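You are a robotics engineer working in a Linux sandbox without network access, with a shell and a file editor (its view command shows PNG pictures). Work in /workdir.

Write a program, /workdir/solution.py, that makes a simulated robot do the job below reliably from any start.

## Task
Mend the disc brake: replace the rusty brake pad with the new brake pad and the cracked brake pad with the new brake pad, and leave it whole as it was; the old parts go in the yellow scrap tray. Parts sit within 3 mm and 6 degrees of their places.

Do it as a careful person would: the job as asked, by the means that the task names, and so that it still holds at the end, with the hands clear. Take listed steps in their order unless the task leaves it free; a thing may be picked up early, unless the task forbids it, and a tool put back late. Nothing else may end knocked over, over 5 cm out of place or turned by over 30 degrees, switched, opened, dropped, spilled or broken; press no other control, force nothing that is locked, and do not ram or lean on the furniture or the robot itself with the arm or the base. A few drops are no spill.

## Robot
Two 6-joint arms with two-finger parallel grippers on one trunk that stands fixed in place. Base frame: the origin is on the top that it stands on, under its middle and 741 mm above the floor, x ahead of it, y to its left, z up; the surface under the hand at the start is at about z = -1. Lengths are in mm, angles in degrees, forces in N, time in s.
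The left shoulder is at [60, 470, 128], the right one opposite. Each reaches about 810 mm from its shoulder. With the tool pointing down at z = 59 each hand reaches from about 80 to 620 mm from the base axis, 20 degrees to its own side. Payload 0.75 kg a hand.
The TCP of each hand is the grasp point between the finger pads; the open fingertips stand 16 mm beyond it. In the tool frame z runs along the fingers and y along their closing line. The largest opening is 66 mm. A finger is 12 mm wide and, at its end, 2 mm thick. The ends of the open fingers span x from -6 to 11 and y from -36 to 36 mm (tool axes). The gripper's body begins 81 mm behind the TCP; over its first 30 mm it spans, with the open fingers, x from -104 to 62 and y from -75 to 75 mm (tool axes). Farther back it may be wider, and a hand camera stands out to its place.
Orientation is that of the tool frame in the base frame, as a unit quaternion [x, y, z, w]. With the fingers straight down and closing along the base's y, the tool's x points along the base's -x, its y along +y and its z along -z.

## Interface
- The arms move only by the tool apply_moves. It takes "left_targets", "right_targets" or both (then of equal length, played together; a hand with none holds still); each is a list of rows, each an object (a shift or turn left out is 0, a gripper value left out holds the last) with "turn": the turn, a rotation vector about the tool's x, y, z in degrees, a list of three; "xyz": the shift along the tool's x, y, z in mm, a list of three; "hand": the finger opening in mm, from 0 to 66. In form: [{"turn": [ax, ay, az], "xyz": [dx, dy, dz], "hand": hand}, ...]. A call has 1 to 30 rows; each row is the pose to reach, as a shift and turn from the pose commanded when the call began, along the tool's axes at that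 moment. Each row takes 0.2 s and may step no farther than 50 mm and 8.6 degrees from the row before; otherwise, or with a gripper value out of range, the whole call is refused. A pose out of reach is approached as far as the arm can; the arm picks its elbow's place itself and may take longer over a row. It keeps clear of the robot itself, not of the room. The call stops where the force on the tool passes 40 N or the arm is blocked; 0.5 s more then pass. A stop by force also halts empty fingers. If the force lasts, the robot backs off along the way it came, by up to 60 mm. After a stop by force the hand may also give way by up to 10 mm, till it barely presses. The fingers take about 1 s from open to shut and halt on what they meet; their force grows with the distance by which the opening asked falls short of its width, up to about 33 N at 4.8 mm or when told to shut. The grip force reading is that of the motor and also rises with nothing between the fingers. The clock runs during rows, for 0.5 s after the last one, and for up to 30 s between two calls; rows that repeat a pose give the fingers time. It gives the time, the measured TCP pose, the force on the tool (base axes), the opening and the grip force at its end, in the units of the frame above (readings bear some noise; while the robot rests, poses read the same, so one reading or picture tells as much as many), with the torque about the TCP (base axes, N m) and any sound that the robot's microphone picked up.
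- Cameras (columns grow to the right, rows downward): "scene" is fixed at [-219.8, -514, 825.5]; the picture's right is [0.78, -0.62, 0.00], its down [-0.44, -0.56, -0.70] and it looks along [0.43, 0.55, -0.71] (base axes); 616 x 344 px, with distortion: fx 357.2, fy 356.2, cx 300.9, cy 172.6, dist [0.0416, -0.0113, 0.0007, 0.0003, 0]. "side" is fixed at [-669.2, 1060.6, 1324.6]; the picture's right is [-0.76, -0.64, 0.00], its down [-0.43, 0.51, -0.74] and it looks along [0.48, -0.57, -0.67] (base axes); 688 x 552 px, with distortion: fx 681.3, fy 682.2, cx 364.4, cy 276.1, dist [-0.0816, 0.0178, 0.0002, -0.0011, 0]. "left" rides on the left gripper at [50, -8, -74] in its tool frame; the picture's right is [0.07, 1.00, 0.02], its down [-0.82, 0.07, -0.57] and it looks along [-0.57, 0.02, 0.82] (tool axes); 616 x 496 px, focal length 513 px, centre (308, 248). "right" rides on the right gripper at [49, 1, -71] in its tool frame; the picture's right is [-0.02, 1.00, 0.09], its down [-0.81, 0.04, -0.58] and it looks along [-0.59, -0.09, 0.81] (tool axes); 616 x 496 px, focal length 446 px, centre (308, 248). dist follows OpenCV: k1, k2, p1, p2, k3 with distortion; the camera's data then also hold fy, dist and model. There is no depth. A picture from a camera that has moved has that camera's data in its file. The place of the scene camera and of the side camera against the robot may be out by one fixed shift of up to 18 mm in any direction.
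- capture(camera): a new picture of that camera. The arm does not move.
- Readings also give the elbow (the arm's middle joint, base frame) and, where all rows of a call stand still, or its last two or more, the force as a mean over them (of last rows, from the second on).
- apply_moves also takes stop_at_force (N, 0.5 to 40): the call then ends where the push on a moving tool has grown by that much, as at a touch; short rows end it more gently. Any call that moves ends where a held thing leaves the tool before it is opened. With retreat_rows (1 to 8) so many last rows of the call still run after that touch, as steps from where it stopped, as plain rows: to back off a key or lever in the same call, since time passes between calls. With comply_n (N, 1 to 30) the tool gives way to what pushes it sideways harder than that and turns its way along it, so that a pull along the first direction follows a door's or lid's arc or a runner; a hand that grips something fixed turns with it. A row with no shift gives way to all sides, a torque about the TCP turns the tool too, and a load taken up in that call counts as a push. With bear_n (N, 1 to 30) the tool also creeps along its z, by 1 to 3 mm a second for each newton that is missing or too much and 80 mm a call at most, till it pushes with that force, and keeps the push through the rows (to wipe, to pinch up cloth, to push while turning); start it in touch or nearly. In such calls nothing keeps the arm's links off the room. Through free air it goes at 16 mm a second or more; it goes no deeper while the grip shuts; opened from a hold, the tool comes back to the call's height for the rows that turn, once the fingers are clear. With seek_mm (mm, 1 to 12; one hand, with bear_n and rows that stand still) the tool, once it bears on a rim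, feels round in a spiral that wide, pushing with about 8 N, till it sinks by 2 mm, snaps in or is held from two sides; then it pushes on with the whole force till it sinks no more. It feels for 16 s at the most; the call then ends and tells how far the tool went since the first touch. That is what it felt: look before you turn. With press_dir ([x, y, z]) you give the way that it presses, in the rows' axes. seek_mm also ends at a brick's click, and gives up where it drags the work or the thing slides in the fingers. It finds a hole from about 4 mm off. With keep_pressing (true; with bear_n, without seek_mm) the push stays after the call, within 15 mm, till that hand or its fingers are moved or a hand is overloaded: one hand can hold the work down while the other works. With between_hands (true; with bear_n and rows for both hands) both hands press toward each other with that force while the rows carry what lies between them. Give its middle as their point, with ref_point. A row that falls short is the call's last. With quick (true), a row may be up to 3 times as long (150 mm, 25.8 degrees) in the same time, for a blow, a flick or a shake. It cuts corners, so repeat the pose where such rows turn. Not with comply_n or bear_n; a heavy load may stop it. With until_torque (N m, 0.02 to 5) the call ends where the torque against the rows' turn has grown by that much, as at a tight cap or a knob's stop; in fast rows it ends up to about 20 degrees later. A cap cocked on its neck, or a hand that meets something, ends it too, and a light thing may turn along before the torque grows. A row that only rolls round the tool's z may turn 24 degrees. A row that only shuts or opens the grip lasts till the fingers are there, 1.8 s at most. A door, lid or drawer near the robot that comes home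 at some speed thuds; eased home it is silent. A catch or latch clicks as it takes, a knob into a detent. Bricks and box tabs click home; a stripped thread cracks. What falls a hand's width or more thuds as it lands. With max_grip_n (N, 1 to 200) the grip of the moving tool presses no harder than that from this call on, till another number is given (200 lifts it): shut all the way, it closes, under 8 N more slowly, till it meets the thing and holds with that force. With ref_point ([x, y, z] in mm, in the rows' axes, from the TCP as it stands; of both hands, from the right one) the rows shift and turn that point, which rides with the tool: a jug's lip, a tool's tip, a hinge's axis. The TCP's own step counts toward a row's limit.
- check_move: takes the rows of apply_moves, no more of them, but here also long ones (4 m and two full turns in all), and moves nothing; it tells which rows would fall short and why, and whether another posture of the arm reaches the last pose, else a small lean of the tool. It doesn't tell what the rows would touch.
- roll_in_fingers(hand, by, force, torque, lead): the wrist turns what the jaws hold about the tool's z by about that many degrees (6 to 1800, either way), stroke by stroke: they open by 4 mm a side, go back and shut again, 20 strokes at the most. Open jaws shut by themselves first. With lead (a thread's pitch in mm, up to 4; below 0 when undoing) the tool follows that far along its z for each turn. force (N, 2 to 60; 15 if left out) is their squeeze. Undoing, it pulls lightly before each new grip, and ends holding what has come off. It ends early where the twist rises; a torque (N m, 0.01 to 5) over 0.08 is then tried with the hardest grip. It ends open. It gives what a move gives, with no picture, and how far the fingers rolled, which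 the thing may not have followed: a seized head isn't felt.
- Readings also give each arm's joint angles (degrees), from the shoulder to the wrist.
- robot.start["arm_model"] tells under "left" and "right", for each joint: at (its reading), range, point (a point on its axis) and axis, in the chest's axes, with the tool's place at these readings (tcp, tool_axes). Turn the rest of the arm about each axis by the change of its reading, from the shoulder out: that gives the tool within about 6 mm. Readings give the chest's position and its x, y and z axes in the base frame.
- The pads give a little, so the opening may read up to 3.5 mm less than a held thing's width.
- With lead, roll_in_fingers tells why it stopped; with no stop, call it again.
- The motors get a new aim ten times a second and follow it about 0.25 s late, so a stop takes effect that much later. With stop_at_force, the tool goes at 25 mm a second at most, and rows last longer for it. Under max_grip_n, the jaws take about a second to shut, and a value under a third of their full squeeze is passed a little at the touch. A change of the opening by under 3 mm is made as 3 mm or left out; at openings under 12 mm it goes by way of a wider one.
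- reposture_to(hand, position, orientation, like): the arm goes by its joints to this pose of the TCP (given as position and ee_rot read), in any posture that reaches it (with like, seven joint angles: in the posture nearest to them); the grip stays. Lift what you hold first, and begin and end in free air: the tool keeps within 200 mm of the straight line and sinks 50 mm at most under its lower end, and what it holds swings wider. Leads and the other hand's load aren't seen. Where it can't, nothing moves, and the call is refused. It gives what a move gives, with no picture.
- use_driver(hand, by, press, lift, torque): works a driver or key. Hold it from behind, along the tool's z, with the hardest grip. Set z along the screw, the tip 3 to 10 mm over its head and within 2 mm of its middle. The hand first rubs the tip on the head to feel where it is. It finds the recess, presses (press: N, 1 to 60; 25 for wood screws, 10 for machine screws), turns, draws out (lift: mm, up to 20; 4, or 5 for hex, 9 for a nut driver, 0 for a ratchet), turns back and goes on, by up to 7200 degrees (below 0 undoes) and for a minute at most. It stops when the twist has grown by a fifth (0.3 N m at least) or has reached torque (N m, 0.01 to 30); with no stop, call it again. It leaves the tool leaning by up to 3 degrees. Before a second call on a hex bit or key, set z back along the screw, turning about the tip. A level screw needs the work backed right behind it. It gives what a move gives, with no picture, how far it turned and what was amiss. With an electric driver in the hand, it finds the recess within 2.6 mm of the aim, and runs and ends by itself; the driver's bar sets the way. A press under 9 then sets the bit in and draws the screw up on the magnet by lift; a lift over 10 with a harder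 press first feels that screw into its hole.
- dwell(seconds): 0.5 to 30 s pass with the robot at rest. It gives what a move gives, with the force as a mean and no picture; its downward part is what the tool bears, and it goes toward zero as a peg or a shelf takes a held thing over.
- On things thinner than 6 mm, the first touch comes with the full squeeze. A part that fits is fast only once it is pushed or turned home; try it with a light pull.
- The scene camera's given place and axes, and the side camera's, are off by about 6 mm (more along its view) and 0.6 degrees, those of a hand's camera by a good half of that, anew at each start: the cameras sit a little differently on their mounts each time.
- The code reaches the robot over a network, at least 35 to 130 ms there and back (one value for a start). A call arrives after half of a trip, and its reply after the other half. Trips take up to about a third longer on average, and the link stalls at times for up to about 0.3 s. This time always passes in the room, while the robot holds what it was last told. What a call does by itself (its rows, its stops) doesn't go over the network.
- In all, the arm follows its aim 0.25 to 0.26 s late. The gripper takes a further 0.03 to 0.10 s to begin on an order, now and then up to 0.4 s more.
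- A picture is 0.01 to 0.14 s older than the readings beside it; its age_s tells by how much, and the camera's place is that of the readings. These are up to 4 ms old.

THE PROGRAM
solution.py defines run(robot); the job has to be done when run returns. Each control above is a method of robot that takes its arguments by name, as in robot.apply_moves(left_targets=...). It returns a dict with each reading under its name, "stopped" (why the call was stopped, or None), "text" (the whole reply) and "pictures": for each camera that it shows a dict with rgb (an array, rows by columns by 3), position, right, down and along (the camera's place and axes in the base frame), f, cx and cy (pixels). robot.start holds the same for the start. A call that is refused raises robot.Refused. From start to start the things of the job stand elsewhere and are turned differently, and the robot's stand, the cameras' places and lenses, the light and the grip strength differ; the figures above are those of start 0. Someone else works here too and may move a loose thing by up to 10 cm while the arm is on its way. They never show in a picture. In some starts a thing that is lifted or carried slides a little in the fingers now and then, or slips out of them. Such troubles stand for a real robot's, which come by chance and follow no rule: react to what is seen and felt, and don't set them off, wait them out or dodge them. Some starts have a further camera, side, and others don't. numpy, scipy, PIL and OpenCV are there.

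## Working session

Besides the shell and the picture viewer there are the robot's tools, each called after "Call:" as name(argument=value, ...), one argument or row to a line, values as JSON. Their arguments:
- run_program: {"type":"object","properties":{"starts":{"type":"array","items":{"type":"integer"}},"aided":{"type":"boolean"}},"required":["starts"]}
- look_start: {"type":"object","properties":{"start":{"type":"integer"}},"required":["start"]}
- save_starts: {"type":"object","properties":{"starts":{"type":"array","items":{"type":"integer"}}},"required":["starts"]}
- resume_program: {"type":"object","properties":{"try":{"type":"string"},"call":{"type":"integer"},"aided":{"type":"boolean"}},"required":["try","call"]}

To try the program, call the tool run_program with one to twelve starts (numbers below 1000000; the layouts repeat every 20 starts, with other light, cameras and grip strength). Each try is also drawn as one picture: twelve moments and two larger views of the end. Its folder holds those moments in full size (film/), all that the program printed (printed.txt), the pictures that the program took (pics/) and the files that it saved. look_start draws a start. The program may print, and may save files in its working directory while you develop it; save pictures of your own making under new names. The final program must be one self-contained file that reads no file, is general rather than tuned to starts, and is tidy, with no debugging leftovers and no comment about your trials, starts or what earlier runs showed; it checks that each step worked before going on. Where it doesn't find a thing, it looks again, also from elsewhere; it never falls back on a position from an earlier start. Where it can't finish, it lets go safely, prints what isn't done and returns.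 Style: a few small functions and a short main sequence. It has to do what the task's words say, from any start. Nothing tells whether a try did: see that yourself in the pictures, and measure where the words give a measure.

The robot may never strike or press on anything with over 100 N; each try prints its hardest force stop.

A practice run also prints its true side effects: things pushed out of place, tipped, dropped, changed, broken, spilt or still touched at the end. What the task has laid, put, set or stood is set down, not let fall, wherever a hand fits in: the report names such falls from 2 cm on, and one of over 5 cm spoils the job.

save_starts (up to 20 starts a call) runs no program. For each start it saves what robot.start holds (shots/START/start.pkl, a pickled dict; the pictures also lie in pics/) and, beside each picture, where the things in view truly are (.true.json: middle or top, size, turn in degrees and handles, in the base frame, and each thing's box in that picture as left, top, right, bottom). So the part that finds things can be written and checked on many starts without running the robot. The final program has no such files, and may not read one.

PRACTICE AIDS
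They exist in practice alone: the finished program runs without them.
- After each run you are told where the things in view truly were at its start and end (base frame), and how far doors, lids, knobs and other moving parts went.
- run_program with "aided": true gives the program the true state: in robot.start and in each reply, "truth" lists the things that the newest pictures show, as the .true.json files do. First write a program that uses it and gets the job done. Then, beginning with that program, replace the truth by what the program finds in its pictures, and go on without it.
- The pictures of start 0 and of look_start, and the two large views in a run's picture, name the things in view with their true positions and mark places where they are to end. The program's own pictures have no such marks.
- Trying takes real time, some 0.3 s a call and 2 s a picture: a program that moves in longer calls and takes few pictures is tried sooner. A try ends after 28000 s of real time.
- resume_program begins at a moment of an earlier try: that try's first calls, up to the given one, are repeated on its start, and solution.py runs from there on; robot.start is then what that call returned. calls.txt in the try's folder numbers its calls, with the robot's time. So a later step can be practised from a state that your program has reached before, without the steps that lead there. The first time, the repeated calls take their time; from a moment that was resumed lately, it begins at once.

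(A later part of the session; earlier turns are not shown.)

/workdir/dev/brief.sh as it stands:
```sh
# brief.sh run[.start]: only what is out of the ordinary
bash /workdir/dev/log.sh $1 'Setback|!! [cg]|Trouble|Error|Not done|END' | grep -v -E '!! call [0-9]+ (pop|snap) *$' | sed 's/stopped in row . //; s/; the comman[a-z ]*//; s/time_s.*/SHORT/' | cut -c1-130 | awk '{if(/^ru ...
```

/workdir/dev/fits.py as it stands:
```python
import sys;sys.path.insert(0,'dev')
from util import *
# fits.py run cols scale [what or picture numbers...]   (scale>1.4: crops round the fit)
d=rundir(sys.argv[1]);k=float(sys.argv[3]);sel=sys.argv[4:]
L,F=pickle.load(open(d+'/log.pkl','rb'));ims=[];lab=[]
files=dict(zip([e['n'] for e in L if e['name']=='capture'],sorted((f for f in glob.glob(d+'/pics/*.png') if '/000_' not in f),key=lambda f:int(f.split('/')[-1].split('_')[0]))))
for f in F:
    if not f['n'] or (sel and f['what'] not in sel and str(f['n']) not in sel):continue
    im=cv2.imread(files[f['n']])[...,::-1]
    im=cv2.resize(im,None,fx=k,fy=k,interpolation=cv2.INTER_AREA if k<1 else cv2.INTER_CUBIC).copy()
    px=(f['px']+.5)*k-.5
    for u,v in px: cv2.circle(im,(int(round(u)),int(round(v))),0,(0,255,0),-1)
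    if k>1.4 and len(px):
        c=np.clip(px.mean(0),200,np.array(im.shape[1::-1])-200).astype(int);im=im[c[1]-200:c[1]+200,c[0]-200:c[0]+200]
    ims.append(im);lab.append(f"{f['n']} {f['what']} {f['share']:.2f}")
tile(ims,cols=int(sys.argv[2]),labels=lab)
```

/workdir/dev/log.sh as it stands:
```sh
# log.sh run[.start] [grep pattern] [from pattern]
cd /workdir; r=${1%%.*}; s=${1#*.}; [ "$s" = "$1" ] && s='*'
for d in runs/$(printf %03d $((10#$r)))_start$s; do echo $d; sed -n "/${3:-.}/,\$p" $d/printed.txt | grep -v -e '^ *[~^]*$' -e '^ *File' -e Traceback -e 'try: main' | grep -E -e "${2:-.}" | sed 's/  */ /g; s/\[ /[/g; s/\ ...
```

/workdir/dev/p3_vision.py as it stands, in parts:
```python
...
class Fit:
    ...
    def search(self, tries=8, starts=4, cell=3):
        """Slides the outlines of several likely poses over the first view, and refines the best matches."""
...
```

Call:
run_program(
  starts=[2,49,52,53,54,55,56,57,58,59],
  aided=true,
)

```text
start 2: the program ran to its end; ended at 878 s after 639 calls; force stops 0; side effects: none; picture: runs/028_start2/film.png
truly, at the start (base frame, mm): new brake pad middle [118.0, -339.0, 47.0], turned -105.0 degrees; new brake pad middle [172.0, -353.0, 47.0], turned -105.0 degrees; pad pin middle [221.0, -97.0, 135.0], turned -105.0 degrees; pad cover middle [231.0, -100.0, 142.0], turned -105.0 degrees; rusty brake pad middle [220.0, -97.0, 133.0], turned -105.0 degrees; cracked brake pad middle [243.0, -103.0, 133.0], turned 75.0 degrees; yellow scrap tray top [270.0, 185.0, -2.0], turned -110.0 degrees; hydraulic fluid bottle middle [628.0, -245.0, 94.0], turned -39.0 degrees; scrap tray middle [270.0, 185.0, 10.0], turned -110.0 degrees; leaflet middle [600.0, 133.0, 133.0], turned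 -103.0 degrees
truly, at the end (base frame, mm): new brake pad middle [243.0, -103.0, 133.0], turned 74.0 degrees; new brake pad middle [220.0, -98.0, 133.0], turned -105.0 degrees; pad pin middle [221.0, -97.0, 135.0], turned -104.0 degrees; pad cover middle [231.0, -100.0, 142.0], turned -105.0 degrees; rusty brake pad middle [305.0, 180.0, 4.0], turned -21.0 degrees; cracked brake pad middle [239.0, 203.0, 4.0], turned 158.0 degrees; yellow scrap tray top [270.0, 185.0, -2.0], turned -110.0 degrees; scrap tray middle [270.0, 185.0, 10.0], turned -110.0 degrees

start 49: the program ran to its end; ended at 1407 s after 981 calls; force stops 0; side effects: none; picture: runs/028_start49/film.png
truly, at the start (base frame, mm): new brake pad middle [206.0, -242.0, 49.0], turned -97.0 degrees; new brake pad middle [264.0, -249.0, 49.0], turned -97.0 degrees; pad pin middle [274.0, 12.0, 142.0], turned -97.0 degrees; pad cover middle [285.0, 10.0, 149.0], turned -97.0 degrees; rusty brake pad middle [273.0, 12.0, 139.0], turned -97.0 degrees; cracked brake pad middle [298.0, 9.0, 139.0], turned 83.0 degrees; yellow scrap tray top [309.0, 304.0, -3.0], turned -97.0 degrees; scrap tray middle [309.0, 304.0, 11.0], turned -97.0 degrees
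truly, at the end (base frame, mm): new brake pad middle [272.0, 11.0, 139.0], turned -97.0 degrees; new brake pad middle [298.0, 9.0, 139.0], turned 83.0 degrees; pad pin middle [274.0, 12.0, 142.0], turned -96.0 degrees; pad cover middle [391.0, -482.0, 10.0], turned 177.0 degrees; rusty brake pad middle [347.0, 303.0, 4.0], turned -8.0 degrees; cracked brake pad middle [278.0, 310.0, 4.0], turned 171.0 degrees; yellow scrap tray top [309.0, 304.0, -3.0], turned -97.0 degrees; scrap tray middle [309.0, 304.0, 11.0], turned -97.0 degrees

start 52: the program ran to its end; ended at 1328 s after 887 calls; force stops 0; side effects: none; picture: runs/028_start52/film.png
truly, at the start (base frame, mm): new brake pad middle [148.0, -272.0, 49.0], turned -103.0 degrees; new brake pad middle [205.0, -285.0, 49.0], turned -103.0 degrees; pad pin middle [245.0, -27.0, 140.0], turned -103.0 degrees; pad cover middle [256.0, -30.0, 147.0], turned -103.0 degrees; rusty brake pad middle [244.0, -27.0, 138.0], turned -103.0 degrees; cracked brake pad middle [268.0, -33.0, 138.0], turned 77.0 degrees; yellow scrap tray top [314.0, 250.0, -3.0], turned -96.0 degrees; scrap tray middle [314.0, 250.0, 10.0], turned -96.0 degrees; hydraulic fluid bottle middle [635.0, -224.0, 109.0], turned -96.0 degrees
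truly, at the end (base frame, mm): new brake pad middle [269.0, -32.0, 138.0], turned 76.0 degrees; new brake pad middle [244.0, -28.0, 138.0], turned -104.0 degrees; pad pin middle [246.0, -28.0, 140.0], turned -103.0 degrees; pad cover middle [410.0, -504.0, 10.0], turned 179.0 degrees; rusty brake pad middle [349.0, 259.0, 4.0], turned -8.0 degrees; cracked brake pad middle [282.0, 261.0, 4.0], turned 172.0 degrees; yellow scrap tray top [314.0, 250.0, -3.0], turned -96.0 degrees; scrap tray middle [314.0, 250.0, 10.0], turned -96.0 degrees; leaflet middle [529.0, 128.0, 119.0], turned -92.0 degrees

start 53: the program ran to its end; ended at 919 s after 655 calls; force stops 0; side effects: none; picture: runs/028_start53/film.png
truly, at the start (base frame, mm): new brake pad middle [315.0, -220.0, 46.0], turned -79.0 degrees; new brake pad middle [372.0, -209.0, 46.0], turned -79.0 degrees; pad pin middle [301.0, 42.0, 138.0], turned -79.0 degrees; pad cover middle [312.0, 44.0, 145.0], turned -79.0 degrees; rusty brake pad middle [299.0, 42.0, 135.0], turned -79.0 degrees; cracked brake pad middle [324.0, 47.0, 135.0], turned 101.0 degrees; yellow scrap tray top [259.0, 305.0, -6.0], turned -86.0 degrees; scrap tray middle [259.0, 305.0, 7.0], turned -86.0 degrees; leaflet middle [580.0, 307.0, 117.0], turned -62.0 degrees
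truly, at the end (base frame, mm): new brake pad middle [299.0, 41.0, 135.0], turned -79.0 degrees; new brake pad middle [325.0, 47.0, 135.0], turned 101.0 degrees; pad pin middle [302.0, 42.0, 138.0], turned -79.0 degrees; pad cover middle [312.0, 44.0, 145.0], turned -79.0 degrees; rusty brake pad middle [292.0, 313.0, 1.0], turned 4.0 degrees; cracked brake pad middle [224.0, 309.0, 1.0], turned -176.0 degrees; yellow scrap tray top [259.0, 305.0, -6.0], turned -86.0 degrees; scrap tray middle [259.0, 305.0, 7.0], turned -86.0 degrees; leaflet middle [580.0, 307.0, 117.0], turned -62.0 degrees

start 54: the program ran to its end; ended at 894 s after 626 calls; force stops 0; side effects: none; picture: runs/028_start54/film.png
truly, at the start (base frame, mm): new brake pad middle [168.0, -267.0, 44.0], turned -87.0 degrees; new brake pad middle [203.0, -270.0, 44.0], turned -85.0 degrees; pad pin middle [191.0, -6.0, 132.0], turned -87.0 degrees; pad cover middle [201.0, -5.0, 138.0], turned -87.0 degrees; rusty brake pad middle [189.0, -6.0, 129.0], turned -87.0 degrees; cracked brake pad middle [213.0, -4.0, 129.0], turned 93.0 degrees; yellow scrap tray top [189.0, 274.0, -6.0], turned -82.0 degrees; leaflet middle [394.0, 287.0, 124.0], turned -84.0 degrees; scrap tray middle [189.0, 274.0, 7.0], turned -82.0 degrees; hydraulic fluid bottle middle [653.0, -120.0, 92.0], turned -67.0 degrees
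truly, at the end (base frame, mm): new brake pad middle [214.0, -5.0, 129.0], turned 93.0 degrees; new brake pad middle [188.0, -7.0, 129.0], turned -87.0 degrees; pad pin middle [191.0, -6.0, 132.0], turned -87.0 degrees; pad cover middle [201.0, -5.0, 138.0], turned -87.0 degrees; rusty brake pad middle [223.0, 285.0, 1.0], turned -169.0 degrees; cracked brake pad middle [157.0, 277.0, 1.0], turned 10.0 degrees; yellow scrap tray top [189.0, 274.0, -6.0], turned -82.0 degrees; leaflet middle [394.0, 287.0, 124.0], turned -84.0 degrees; scrap tray middle [189.0, 274.0, 7.0], turned -82.0 degrees

start 55: the program ran to its end; ended at 922 s after 650 calls; force stops 0; side effects: none; picture: runs/028_start55/film.png
truly, at the start (base frame, mm): new brake pad middle [274.0, -280.0, 47.0], turned -76.0 degrees; new brake pad middle [352.0, -272.0, 47.0], turned -80.0 degrees; pad pin middle [288.0, -19.0, 137.0], turned -80.0 degrees; pad cover middle [299.0, -17.0, 144.0], turned -80.0 degrees; rusty brake pad middle [287.0, -19.0, 134.0], turned -80.0 degrees; cracked brake pad middle [311.0, -15.0, 134.0], turned 100.0 degrees; yellow scrap tray top [255.0, 251.0, -3.0], turned -68.0 degrees; leaflet middle [519.0, 205.0, 123.0], turned -87.0 degrees; scrap tray middle [255.0, 251.0, 11.0], turned -68.0 degrees
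truly, at the end (base frame, mm): new brake pad middle [286.0, -20.0, 134.0], turned -80.0 degrees; new brake pad middle [311.0, -16.0, 134.0], turned 100.0 degrees; pad pin middle [289.0, -19.0, 137.0], turned -80.0 degrees; pad cover middle [299.0, -17.0, 144.0], turned -80.0 degrees; rusty brake pad middle [275.0, 291.0, 3.0], turned 19.0 degrees; cracked brake pad middle [221.0, 244.0, 3.0], turned -159.0 degrees; yellow scrap tray top [257.0, 243.0, -3.0], turned -71.0 degrees; scrap tray middle [257.0, 243.0, 11.0], turned -71.0 degrees; leaflet middle [519.0, 205.0, 123.0], turned -87.0 degrees

start 56: the program ran to its end; ended at 1050 s after 754 calls; force stops 0; side effects: none; picture: runs/028_start56/film.png
truly, at the start (base frame, mm): new brake pad middle [173.0, -246.0, 53.0], turned -101.0 degrees; new brake pad middle [209.0, -256.0, 53.0], turned -101.0 degrees; pad pin middle [261.0, 1.0, 142.0], turned -101.0 degrees; pad cover middle [272.0, -1.0, 149.0], turned -101.0 degrees; rusty brake pad middle [260.0, 1.0, 139.0], turned -101.0 degrees; cracked brake pad middle [284.0, -3.0, 139.0], turned 79.0 degrees; yellow scrap tray top [319.0, 286.0, 2.0], turned -104.0 degrees; scrap tray middle [319.0, 286.0, 16.0], turned -104.0 degrees; leaflet middle [543.0, 201.0, 129.0], turned -108.0 degrees; hydraulic fluid bottle middle [618.0, -181.0, 105.0], turned -111.0 degrees
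truly, at the end (base frame, mm): new brake pad middle [284.0, -4.0, 139.0], turned 78.0 degrees; new brake pad middle [260.0, 1.0, 139.0], turned -101.0 degrees; pad pin middle [262.0, 1.0, 142.0], turned -102.0 degrees; pad cover middle [272.0, -1.0, 149.0], turned -102.0 degrees; rusty brake pad middle [357.0, 278.0, 9.0], turned -16.0 degrees; cracked brake pad middle [290.0, 293.0, 9.0], turned 165.0 degrees; yellow scrap tray top [320.0, 286.0, 2.0], turned -104.0 degrees; scrap tray middle [320.0, 286.0, 16.0], turned -104.0 degrees; leaflet middle [543.0, 201.0, 129.0], turned -108.0 degrees

start 57: the program ran to its end; ended at 806 s after 595 calls; force stops 0; side effects: none; picture: runs/028_start57/film.png
truly, at the start (base frame, mm): new brake pad middle [302.0, -268.0, 51.0], turned -87.0 degrees; new brake pad middle [360.0, -264.0, 51.0], turned -87.0 degrees; pad pin middle [324.0, -6.0, 143.0], turned -87.0 degrees; pad cover middle [335.0, -5.0, 150.0], turned -87.0 degrees; rusty brake pad middle [322.0, -6.0, 141.0], turned -87.0 degrees; cracked brake pad middle [348.0, -5.0, 141.0], turned 93.0 degrees; yellow scrap tray top [326.0, 263.0, -1.0], turned -77.0 degrees; scrap tray middle [326.0, 263.0, 13.0], turned -77.0 degrees
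truly, at the end (base frame, mm): new brake pad middle [347.0, -4.0, 141.0], turned 93.0 degrees; new brake pad middle [323.0, -6.0, 141.0], turned -86.0 degrees; pad pin middle [325.0, -6.0, 143.0], turned -87.0 degrees; pad cover middle [335.0, -5.0, 150.0], turned -87.0 degrees; rusty brake pad middle [357.0, 279.0, 6.0], turned 13.0 degrees; cracked brake pad middle [291.0, 258.0, 6.0], turned -168.0 degrees; yellow scrap tray top [326.0, 264.0, -1.0], turned -77.0 degrees; scrap tray middle [326.0, 264.0, 13.0], turned -77.0 degrees

start 58: the program ran to its end; ended at 798 s after 572 calls; force stops 0; side effects: none; picture: runs/028_start58/film.png
truly, at the start (base frame, mm): new brake pad middle [195.0, -373.0, 49.0], turned -94.0 degrees; new brake pad middle [231.0, -392.0, 49.0], turned -96.0 degrees; pad pin middle [251.0, -117.0, 143.0], turned -94.0 degrees; pad cover middle [263.0, -117.0, 150.0], turned -94.0 degrees; rusty brake pad middle [250.0, -117.0, 140.0], turned -94.0 degrees; cracked brake pad middle [276.0, -118.0, 140.0], turned 86.0 degrees; yellow scrap tray top [283.0, 164.0, -4.0], turned -104.0 degrees; brake cleaner can middle [679.0, 452.0, 100.0], turned -85.0 degrees; scrap tray middle [283.0, 164.0, 10.0], turned -104.0 degrees
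truly, at the end (base frame, mm): new brake pad middle [275.0, -118.0, 140.0], turned 86.0 degrees; new brake pad middle [250.0, -117.0, 140.0], turned -94.0 degrees; pad pin middle [252.0, -117.0, 143.0], turned -94.0 degrees; pad cover middle [263.0, -117.0, 150.0], turned -94.0 degrees; rusty brake pad middle [318.0, 160.0, 3.0], turned -15.0 degrees; cracked brake pad middle [251.0, 176.0, 3.0], turned 163.0 degrees; yellow scrap tray top [283.0, 164.0, -4.0], turned -104.0 degrees; scrap tray middle [283.0, 164.0, 10.0], turned -104.0 degrees

start 59: the program ran to its end; ended at 1052 s after 733 calls; force stops 0; side effects: none; picture: runs/028_start59/film.png
truly, at the start (base frame, mm): new brake pad middle [277.0, -258.0, 46.0], turned -90.0 degrees; new brake pad middle [333.0, -258.0, 46.0], turned -90.0 degrees; pad pin middle [314.0, 2.0, 134.0], turned -90.0 degrees; pad cover middle [325.0, 2.0, 141.0], turned -90.0 degrees; rusty brake pad middle [312.0, 2.0, 132.0], turned -90.0 degrees; cracked brake pad middle [337.0, 2.0, 132.0], turned 90.0 degrees; yellow scrap tray top [295.0, 290.0, -4.0], turned -95.0 degrees; scrap tray middle [295.0, 290.0, 10.0], turned -95.0 degrees; leaflet middle [588.0, 281.0, 132.0], turned -98.0 degrees
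truly, at the end (base frame, mm): new brake pad middle [313.0, 3.0, 132.0], turned -90.0 degrees; new brake pad middle [337.0, 2.0, 132.0], turned 89.0 degrees; pad pin middle [313.0, 2.0, 134.0], turned -90.0 degrees; pad cover middle [325.0, 2.0, 141.0], turned -90.0 degrees; rusty brake pad middle [333.0, 293.0, 3.0], turned -7.0 degrees; cracked brake pad middle [268.0, 295.0, 3.0], turned 171.0 degrees; yellow scrap tray top [295.0, 287.0, -4.0], turned -96.0 degrees; scrap tray middle [295.0, 287.0, 10.0], turned -96.0 degrees; leaflet middle [588.0, 281.0, 132.0], turned -98.0 degrees
```

```bash
cd /workdir; bash dev/brief.sh 28 | sed 's/Setback: the //g'; bash dev/log.sh 28.49 '' 'recognise .*pad cover' | head -24; bash dev/log.sh 28.52 '' 'inspect .*pad pin' | head -24
```

```text
028_start2: right arm does not reach.| right arm does not reach.| END calls 639 time 877.7 cpu 58| 
028_start49:  !! call 142 (right hand): the arm was blocked|  !! call 543 (right hand): the arm was blocked (hand on something outside)|  !! call 545 (right hand): the arm was blocked (hand on something outside)| pad cover is not seen in the hand.| pad cover is not seen in the hand.| pad cover is not seen in the hand.| pad cover is not seen in the hand.| pad cover is not seen in the hand.| pad cover is not seen in the hand.| right arm was stopped.| pad cover is not seen in the hand.| pad cover is not seen in the hand.| Stopped: gave up on the pad cover Not done: install the pad cover.| END calls 981 time 1406.7 cpu 121| 
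028_start52:  !! go left [1.2 -0.8 -3.9] 0.26764370301415724| pad cover is not seen in the hand.| pad cover is not seen in the hand.| pad cover is not seen in the hand.| pad cover is not seen in the hand.| pad cover is not seen in the hand.| pad cover is not seen in the hand.| pad cover is not seen in the hand.| pad cover is not seen in the hand.| pad cover is not seen in the hand.| Stopped: gave up on the pad cover Not done: install the pad cover.| END calls 887 time 1328.1 cpu 112| 
028_start53:  !! go left [2 -1.1 -0.2] 0.5054755772644947| END calls 655 time 918.5 cpu 52| 
028_start54: END calls 626 time 894.1 cpu 65| 
028_start55: END calls 650 time 922.2 cpu 49| 
028_start56:  !! call 115 (right hand): the arm was blocked|  !! call 117 (right hand): the arm was blocked|  !! call 118 (right hand): the arm was blocked|  !! call 542 (right hand): the arm was blocked (hand on something outside)|  !! call 543 (right hand): the arm was blocked (hand on something outside)|  !! call 544 (right hand): the arm was blocked (hand on something outside)|  !! call 545 (right hand): the arm was blocked (hand on something outside)|  !! call 546 (right hand): the arm was blocked (hand on something outside)|  !! call 547 (right hand): the arm was blocked (hand on something outside)|  !! call 548 (right hand): the arm was blocked (hand on something outside)|  !! call 549 (right hand): the arm was blocked (hand on something outside)|  !! call 550 (right hand): the arm was blocked (hand on something outside)|  !! call 551 (right hand): the arm was blocked (hand on something outside)| pad cover is not seen in the hand.| pad cover is not seen in the hand.|  !! call 623 stopped in row 18 (right hand): the held thing left the tool| pad cover left the fingers.| pad cover is not seen in the hand.|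 END calls 754 time 1049.5 cpu 68| 
028_start57: END calls 595 time 806.1 cpu 46| 
028_start58: END calls 572 time 797.7 cpu 68| 
028_start59:  !! go left [0.6 -0.2 -1.6] 0.15494391451358774| right arm was stopped.| END calls 733 time 1051.7 cpu 50| 
runs/028_start49
558 recognise [-0.7 -1.6 -5.7 0.1 0.3 -0] share 0.95 395 fill 1.00 pad cover 40 0 merit 243 [443.7 -394.9 5.9] [-0 -0 1.]
560 confirm [-1.8 0 0.2 -0.1 0.2 0.1] share 0.75 790 
560 confirm [0.2 0.3 -0.6 -0 -0 -0.1] share 0.96 395 fill 1.00 263 [441.9 -394.9 6.1] [-0 -0 1.]
 sunk 5.5
566 look_closer [-1 4.8 -0.2 -0.8 2.1 -0.4] share 0.65 168 
 close 0.0 0.7866331973642925 [439.3 -392.4 10.7]
0.0/8.4 0.0/15.8 1.6/23.0 0.0/5.7 2.0/8.0 
grasp pad cover 0 0 5 off [-0 6.3 0.2 -0.8 -0.1 0.6] opening 47.2 47.9
590 anchor [0.7 0.3 0.9 0.2 -0.2 0.1] share 0.78 1254 
592 anchor [-1.3 -1.7 0.4 -0.4 0 -0.3] share 0.71 1203 
592 sight [-2.8 0 3.6 -0.3 -2 -0.2] share 0.64 392 
592 sight [-2.8 -0 3.6 -0.3 -2 -0.2] share 0.63 393 
Setback: the pad cover is not seen in the hand.
 at call 592
597 anchor [1.3 1.2 -0.7 0.3 0 0.4] share 0.75 1246 
599 anchor [-1.2 -1 0.8 -0.4 -0 -0.3] share 0.71 1238 
599 sight [-2.6 -0.1 4.3 -1 -2.1 -0.1] share 0.64 394 
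599 sight [-2.5 -0.1 4.3 -1 -2.2 -0] share 0.64 395 
Setback: the pad cover is not seen in the hand.
 at call 599
0.0/7.1 0.0/11.0 1.2/11.5 2.0/11.6 2.0/11.5 
624 anchor [1 1.1 -0.5 0.3 0.1 0.2] share 0.79 715 
626 anchor [-1.1 -1.4 0.5 -0.3 -0 -0.3] share 0.64 775 
runs/028_start52
547 inspect [0.5 -0.3 0.3 0.5 0.4 0.4] share 0.72 640 fill 0.87 pad pin [0.5 0.2 -0.1 0.4 0.6 0.4]
550 recognise [-0.4 0.7 -4.3 0.4 -0.1 0.3] share 0.95 390 fill 1.00 pad cover 40 0 merit 249 [429.5 -396.2 9.8] [-0 0 1.]
552 confirm [-0.8 -0 -0.1 0 0.9 -0] share 0.85 780 
552 confirm [-0.2 0.1 -0.4 -0.2 -0.5 -0.1] share 0.95 390 fill 1.00 262 [428.7 -396.2 9.6] [-0 -0 1.]
 sunk 4.2
555 look_closer [-1.4 1.1 -0.1 0.2 1.8 0.5] share 0.65 202 
 close 0.0 0.9824371791407728 [425.7 -397 13.3]
0.0/7.0 0.0/14.2 0.2/20.8 0.0/5.1 2.0/7.6 
grasp pad cover 0 0 5 off [2.3 1.8 -0.2 -0.7 0.6 -0.1] opening 46.6 47.0
578 anchor [0.7 1.2 1.3 0.2 -0.3 0.1] share 0.75 1351 
580 anchor [-1.3 -1.2 -0.7 -0.4 -0.1 -0.1] share 0.73 1371 
580 sight [-2.4 0.2 3.5 0.8 -2.5 -0.7] share 0.62 388 
580 sight [-0.4 0.1 7.3 1.2 -9.2 -0.8] share 0.55 617 
Setback: the pad cover is not seen in the hand.
 at call 580
585 anchor [1.5 1.1 1 0.4 0.1 0] share 0.77 1394 
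587 anchor [-1.3 -1.1 -1 -0.4 -0 -0] share 0.73 1357 
587 sight [-2.7 0.6 3.5 0.6 -2.5 -0.7] share 0.75 391 
 sight [-0 4.1 76.5 2.2 -1 0.5] 0.75 0.98
593 anchor [1.4 0.7 0.8 0.3 -0 0.1] share 0.73 1257 
595 anchor [-1.3 -0.7 -0.7 -0.3 -0 -0] share 0.72 1311 
595 sight [0.3 -0.5 0 -0.2 1.2 0.3] share 0.64 684 
595 sight [0.3 -0.5 0 -0.2 1.2 0.3] share 0.65 684 
```

```bash
cd /workdir; python3 dev/fits.py 28.52 3 1.5 578 580 593 595;  for d in runs/02[378]*; do echo -n "${d#runs/} "; sed -n '/recognise.*pad cover/,$p' $d/printed.txt | grep -E '^[0-9]+ sight' | sed -E 's/.*share //' | head -8 | tr '\n' '|'; echo; done;  bash dev/log.sh 28.2 '' 'recognise .*new front' | head -20; bash dev/log.sh 28.59 '' | grep -B14 -A12 'was stopped' | cut -c1-200
```

```text
023_start1 0.82 370 |0.81 660 |0.89 507 |
023_start12 0.83 382 |0.76 676 |0.91 510 |
023_start15 0.79 378 |0.75 670 |0.87 530 |
023_start16 0.76 381 |0.74 668 |0.83 528 |
023_start18 0.78 390 |0.73 693 |0.88 536 |
023_start19 0.81 371 |0.82 652 |0.85 511 |0.84 374 |0.78 654 |0.80 529 |
023_start2 
023_start3 0.84 381 |0.78 673 |0.87 535 |
023_start7 0.68 387 |0.69 675 |0.78 532 |
027_start2 
027_start40 0.77 383 |0.76 668 |0.88 517 |
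027_start41 0.76 372 |0.78 656 |0.91 501 |
027_start44 0.77 395 |0.74 690 |0.84 534 |
027_start45 0.83 380 |0.78 678 |0.75 677 |0.79 681 |0.90 526 |
027_start46 0.82 373 |0.72 667 |0.83 512 |
027_start48 0.83 398 |0.77 695 |0.86 543 |
027_start49 
027_start50 0.74 393 |0.82 692 |0.86 547 |
027_start51 0.79 380 |0.71 671 |0.90 523 |
028_start2 0.68 371 |0.68 650 |0.68 651 |0.84 492 |
028_start49 0.64 392 |0.63 393 |0.64 394 |0.64 395 |0.63 394 |0.56 627 |0.66 394 |0.67 426 |
028_start52 0.62 388 |0.55 617 |0.75 391 |0.64 684 |0.65 684 |0.67 389 |0.59 616 |0.67 389 |
028_start53 0.86 382 |0.73 674 |0.82 527 |
028_start54 0.78 666 |0.75 675 |0.85 522 |
028_start55 0.78 392 |0.78 680 |0.83 537 |
028_start56 0.65 382 |0.72 576 |0.70 664 |0.68 675 |0.61 669 |0.62 669 |0.72 386 |0.68 673 |
028_start57 0.79 386 |0.69 678 |0.89 525 |
028_start58 0.81 387 |0.78 689 |0.87 533 |
028_start59 0.81 378 |0.75 657 |0.81 659 |0.82 534 |0.87 372 |0.80 653 |0.89 523 |
runs/028_start2
398 recognise [1.3 -1.3 3.1 0.1 -0.1 0.2] share 0.81 451 fill 0.93 new front pad 40 0 merit 178 [177 -346.7 46.9] [0 0 1.]
400 confirm [0 -0.1 4.4 -0.1 0.3 0.3] share 0.78 879 
400 confirm [1.5 -0.4 4.3 0.1 0.3 -0.1] share 0.74 801 
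400 confirm [-0.6 0.3 -0.4 0.1 0.6 -0.3] share 0.91 414 fill 0.91 205 [177.1 -346.8 51.3] [-0 -0 1.]
 sunk -8.1
402 look_closer [1 -2.7 -0.1 0.1 -0.8 -0] share 0.92 106 
 close 0.0 0.9681159420289855 [177.4 -349.3 50.9]
0.0/6.5 0.1/13.0 0.8/19.7 3.0/22.7 0.0/5.0 2.0/8.3 
grasp new front pad 0 0 5 off [0.6 -1.9 0.8 0.6 -0.3 -0.1] opening 3.5 4.3
423 anchor [0.1 0.5 -0.4 0.1 -0.1 -0.1] share 0.78 861 
425 anchor [-0.3 -0.5 0.3 -0.1 0.2 0.1] share 0.77 925 
425 sight [-0.8 -0.6 0.4 -0.2 0.6 -0.3] share 0.71 1018 
 sight [-0.4 0.1 62.1 -0.9 0.3 0.2] 0.71 0.86
432 anchor [0.7 0.8 0.3 0.4 -0.4 -0.2] share 0.73 801 
434 anchor [-0.9 -0.6 -0.1 -0.4 0.4 0.1] share 0.77 887 
434 sight [0.1 0.4 -0 0 0.1 -0.2] share 0.69 1007 
 sight [-1.1 0.2 45.1 0.1 0.1 0] 0.69 0.86
0.0/-2.4 1.5/3.5 0.2/6.7 1.2/10.1 0.0/15.6 0.0/19.8 0.6/24.5 0.8/28.4 1.5/33.5 1.5/37.6 2.1/37.8 5.5/37.8 8.0/37.8 8.0/37.8 
461 anchor [0.8 0.7 -0.4 0.3 -0.3 -0.2] share 0.75 850 
570 anchor [0.2 -1.3 0.2 -0.4 0 -0.4] share 0.70 1031 
570 sight [-2.2 -0.7 -1.7 0.2 -0.3 -0] share 0.75 657 
 sight [1.3 0.4 61 -0.1 -0.2 -0.3] 0.75 0.99
574 anchor [-0.3 1.3 -0.1 0.4 -0.1 0.4] share 0.74 1088 
576 anchor [0.2 -1.3 -0 -0.3 0.1 -0.4] share 0.70 1015 
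576 sight [1.1 0.5 1.9 -0.1 -0.1 -0] share 0.81 659 
 sight [-0.8 -0.7 57.4 0 0.2 -0.1] 0.81 0.99
0.0/1.7 0.0/5.2 0.3/12.0 0.0/16.2 0.6/22.1 0.1/31.5 0.0/40.8 0.0/46.2 0.0/49.0 1.2/52.0 2.2/52.2 4.8/52.3 7.5/52.3 8.0/52.3 8.0/52.4 
607 anchor [-0.2 1.2 0.1 0.4 0.1 0.3] share 0.71 731 
609 anchor [0.6 -1.4 -0.5 -0.4 -0.1 -0.4] share 0.65 720 
609 sight [0.2 0.6 -0.3 0.1 -0.4 0.1] share 0.82 534 
 sight [0.2 0 1.2 0.7 -0.3 -0.2] 0.82 0.86
 !! beyond range [62.1 51.1 11.6 -2.8 117.1 -119.8]
 !! slack 617 [-0.2 -1.1 3.8 0.5 -0.3 0.7]
Setback: the right arm was stopped.
 at call 617
 !! beyond range [62.2 49.4 11.6 -2.5 118.8 -119.9]
627 anchor [-0.9 1.3 0.5 0.3 0.1 0.3] share 0.74 621 
629 anchor [0.9 -0.2 -1.8 0 0.1 0.2] share 0.65 638 
629 inspect0 [0.2 1.7 1.3 -0.3 -0 -0.4] share 0.72 607 fill 0.82 pad cover
629 inspect [0.2 1.7 1.3 -0.3 -0 -0.4] share 0.72 607 fill 0.82 pad cover [0.2 1.6 1.3 -0.3 -0 -0.4]
632 anchor [-0 0.1 0.5 -0.1 0 0.3] share 0.61 1186 
0.0/8.3 0.0/14.9 0.7/25.9 0.0/6.7 
grasp pad cover 0 0 5 off [1.7 -1 0.4 0.3 0.5 0.2] opening 45.2 45.6
0.0/1.8 1.7/4.4 3.0/6.1 4.7/9.8 5.4/13.5 6.0/18.4 6.1/20.8 7.5/25.8 7.4/33.5 6.0/38.6 6.0/44.3 5.6/49.1 5.7/55.3 5.1/57.3 6.7/64.8 
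675 anchor [-0.5 0.5 1.7 0 -0.2 -0] share 0.77 1189 
677 anchor [0.4 -1.5 -0.2 -0.4 -0.1 -0.4] share 0.71 1097 
```

View /workdir/pics/a.png

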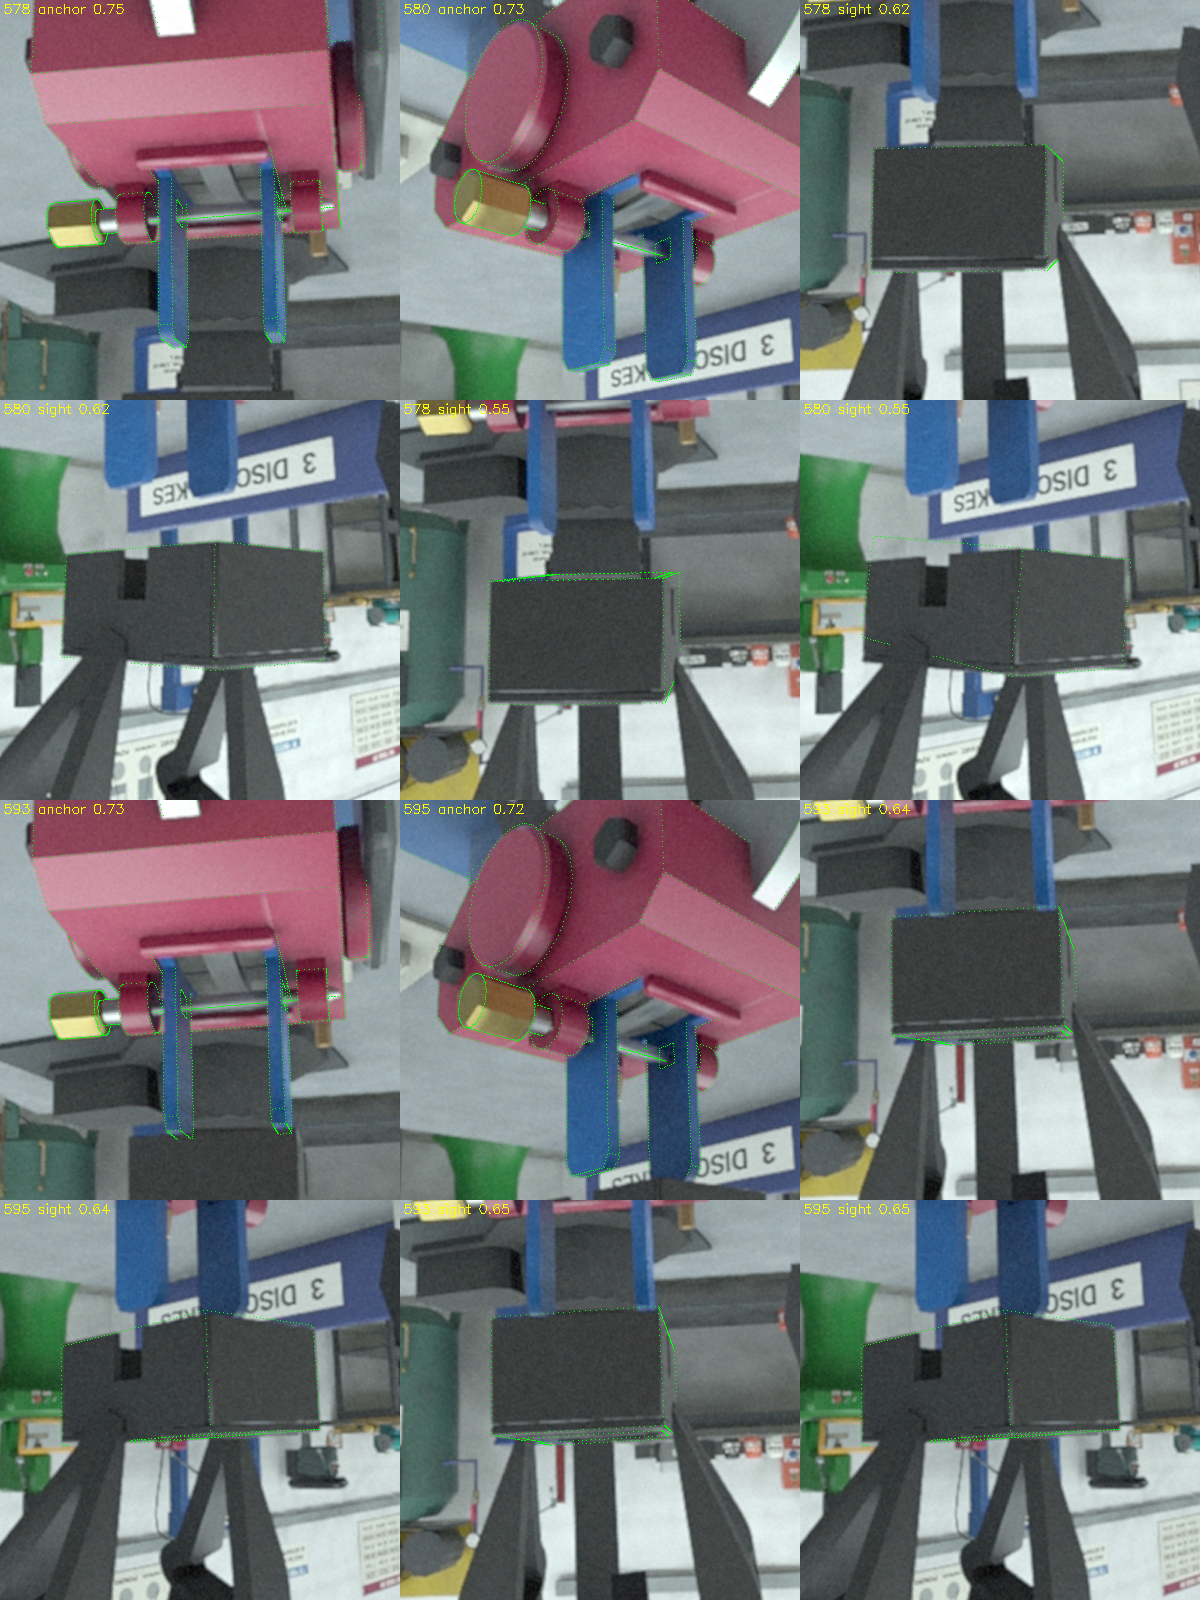

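```bash
cd /workdir; cat > dev/stats.py <<'E'
import re,glob,sys,collections,numpy as np
S=collections.defaultdict(list)
for d in sorted(glob.glob('runs/'+sys.argv[1]+'_*')):
    part=None
    for l in open(d+'/printed.txt'):
        m=re.match(r'grasp (?:pad )?(\w+)',l)
        if m:
            part=m[1];o=np.array(re.search(r'off \[(.*?)\]',l)[1].split(),float);S['off_y '+part].append(abs(o[1]))
        m=re.match(r'  sight .*\] ([0-9.]+) ([0-9.]+)',l)
        if m:S['sight share '+part].append(float(m[1]));S['sight fill '+part].append(float(m[2]))
        m=re.match(r'\d+ inspect0? .*share ([0-9.]+) \d+ fill ([0-9.]+) (?:pad )?(\w+)',l)
        if m:
            k='inspect' if float(m[2])>.45 else 'inspect nofill'
            S[k+' share '+m[3]].append(float(m[1]));S[k+' fill '+m[3]].append(float(m[2]))
        m=re.match(r'\d+ recognise .*fill [0-9.]+ (?:pad )?(\w+)',l)
        if m: rp=m[1]
        m=re.match(r'\d+ confirm .*share ([0-9.]+) \d+ fill ([0-9.]+)',l)
        if m:S['confirm share '+rp].append(float(m[1]))
        m=re.match(r'\d+ look_closer .*share ([0-9.]+)',l)
        if m:S['closer share '+rp].append(float(m[1]))
        m=re.match(r'\d+ (anchor|survey) .*share ([0-9.]+)',l)
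        if m:S[m[1]].append(float(m[2]))
for k,v in sorted(S.items()):
    v=sorted(v);print(k,len(v),*v[:5],'| med',np.median(v).round(2),'|',*v[-3:])
E
python3 dev/stats.py '02[378]'; bash dev/log.sh 28.2 '' | grep -B3 -A6 'not reach' | cut -c1-160; python3 dev/fits.py 28.49 3 .7 558 560 566
```

```text
anchor 1134 0.55 0.55 0.56 0.56 0.56 | med 0.79 | 0.9 0.9 0.9
closer share cover 26 0.6 0.62 0.62 0.64 0.64 | med 0.88 | 0.97 0.97 0.98
closer share new 42 0.67 0.76 0.77 0.78 0.78 | med 0.89 | 0.96 0.96 0.97
closer share pin 18 0.57 0.6 0.62 0.63 0.63 | med 0.64 | 0.69 0.7 0.73
confirm share cover 26 0.89 0.91 0.93 0.94 0.94 | med 0.96 | 0.97 0.97 0.97
confirm share cracked 20 0.68 0.7 0.7 0.7 0.7 | med 0.76 | 0.81 0.81 0.84
confirm share new 53 0.05 0.18 0.22 0.23 0.23 | med 0.83 | 0.92 0.92 0.93
confirm share pin 18 0.64 0.64 0.65 0.67 0.68 | med 0.72 | 0.77 0.78 0.79
confirm share rusty 20 0.62 0.71 0.74 0.74 0.74 | med 0.78 | 0.8 0.8 0.83
inspect fill cover 46 0.54 0.61 0.61 0.67 0.67 | med 0.79 | 0.88 0.88 0.89
inspect fill new 93 0.74 0.77 0.77 0.78 0.78 | med 0.84 | 0.89 0.9 0.9
inspect fill pin 45 0.83 0.83 0.83 0.83 0.83 | med 0.87 | 0.91 0.93 0.93
inspect nofill fill cover 7 0.3 0.31 0.32 0.35 0.36 | med 0.35 | 0.36 0.38 0.38
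inspect nofill fill new 8 0.07 0.07 0.07 0.08 0.08 | med 0.08 | 0.1 0.1 0.11
inspect nofill fill pin 1 0.0 | med 0.0 | 0.0
inspect nofill share cover 7 0.2 0.23 0.24 0.24 0.26 | med 0.24 | 0.26 0.26 0.27
inspect nofill share new 8 0.24 0.26 0.26 0.27 0.27 | med 0.27 | 0.27 0.34 0.38
inspect nofill share pin 1 0.32 | med 0.32 | 0.32
inspect share cover 46 0.31 0.72 0.72 0.75 0.75 | med 0.84 | 0.89 0.9 0.9
inspect share new 93 0.7 0.7 0.74 0.74 0.75 | med 0.83 | 0.89 0.9 0.9
inspect share pin 45 0.62 0.62 0.63 0.63 0.63 | med 0.7 | 0.77 0.79 0.81
off_y cover 66 0.0 0.0 0.0 0.0 0.1 | med 1.0 | 5.2 6.3 6.4
off_y cracked 29 0.0 0.1 0.1 0.1 0.2 | med 0.5 | 1.3 1.3 1.4
off_y new 60 0.0 0.0 0.0 0.0 0.1 | med 0.7 | 1.9 2.0 2.7
off_y pin 86 0.0 0.0 0.0 0.0 0.0 | med 0.5 | 4.0 4.9 4.9
off_y rusty 29 0.1 0.1 0.2 0.2 0.2 | med 0.8 | 1.5 1.8 1.8
sight fill cover 96 0.54 0.64 0.65 0.67 0.69 | med 0.98 | 0.99 0.99 0.99
sight fill new 170 0.51 0.52 0.54 0.68 0.69 | med 0.85 | 0.91 0.92 0.92
sight fill pin 78 0.47 0.48 0.53 0.55 0.59 | med 0.78 | 0.88 0.88 0.88
sight share cover 96 0.68 0.68 0.68 0.68 0.68 | med 0.78 | 0.9 0.91 0.91
sight share new 170 0.52 0.53 0.55 0.66 0.67 | med 0.77 | 0.88 0.9 0.91
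sight share pin 78 0.55 0.57 0.57 0.57 0.59 | med 0.66 | 0.76 0.76 0.76
survey 290 0.7 0.71 0.72 0.72 0.73 | med 0.81 | 0.91 0.92 0.92
 close 0.0 0.9163832618660358 [123.1 -335.8 47.9]
0.0/7.3 0.3/15.0 2.2/21.9 0.0/5.6 2.0/8.1 
grasp new rear pad 0 6 5 off [0.5 -0.6 0.7 0 0.2 0.1] opening 19.7 20.5
Setback: the right arm does not reach.
 at call 304
Setback: the right arm does not reach.
 at call 305
0.0/5.7 0.0/10.4 0.4/13.6 2.0/15.5 2.0/17.0 2.0/17.1 2.0/17.1 
328 anchor [1.3 0.1 0.2 0 -0.6 0] share 0.78 729 
330 anchor [0 -0.5 0.8 -0.1 0.2 0.2] share 0.77 722 
330 inspect0 [4.5 0.2 0.8 0 1.8 -4.6] share 0.38 393 fill 0.10 new rear pad
333 recognise [3.1 0.5 -2.4 0.4 -6.4 0] share 0.87 495 fill 0.95 new rear pad 40 0 merit 248 [352.5 -322.2 3.4] [-1 -0 0.1]
```

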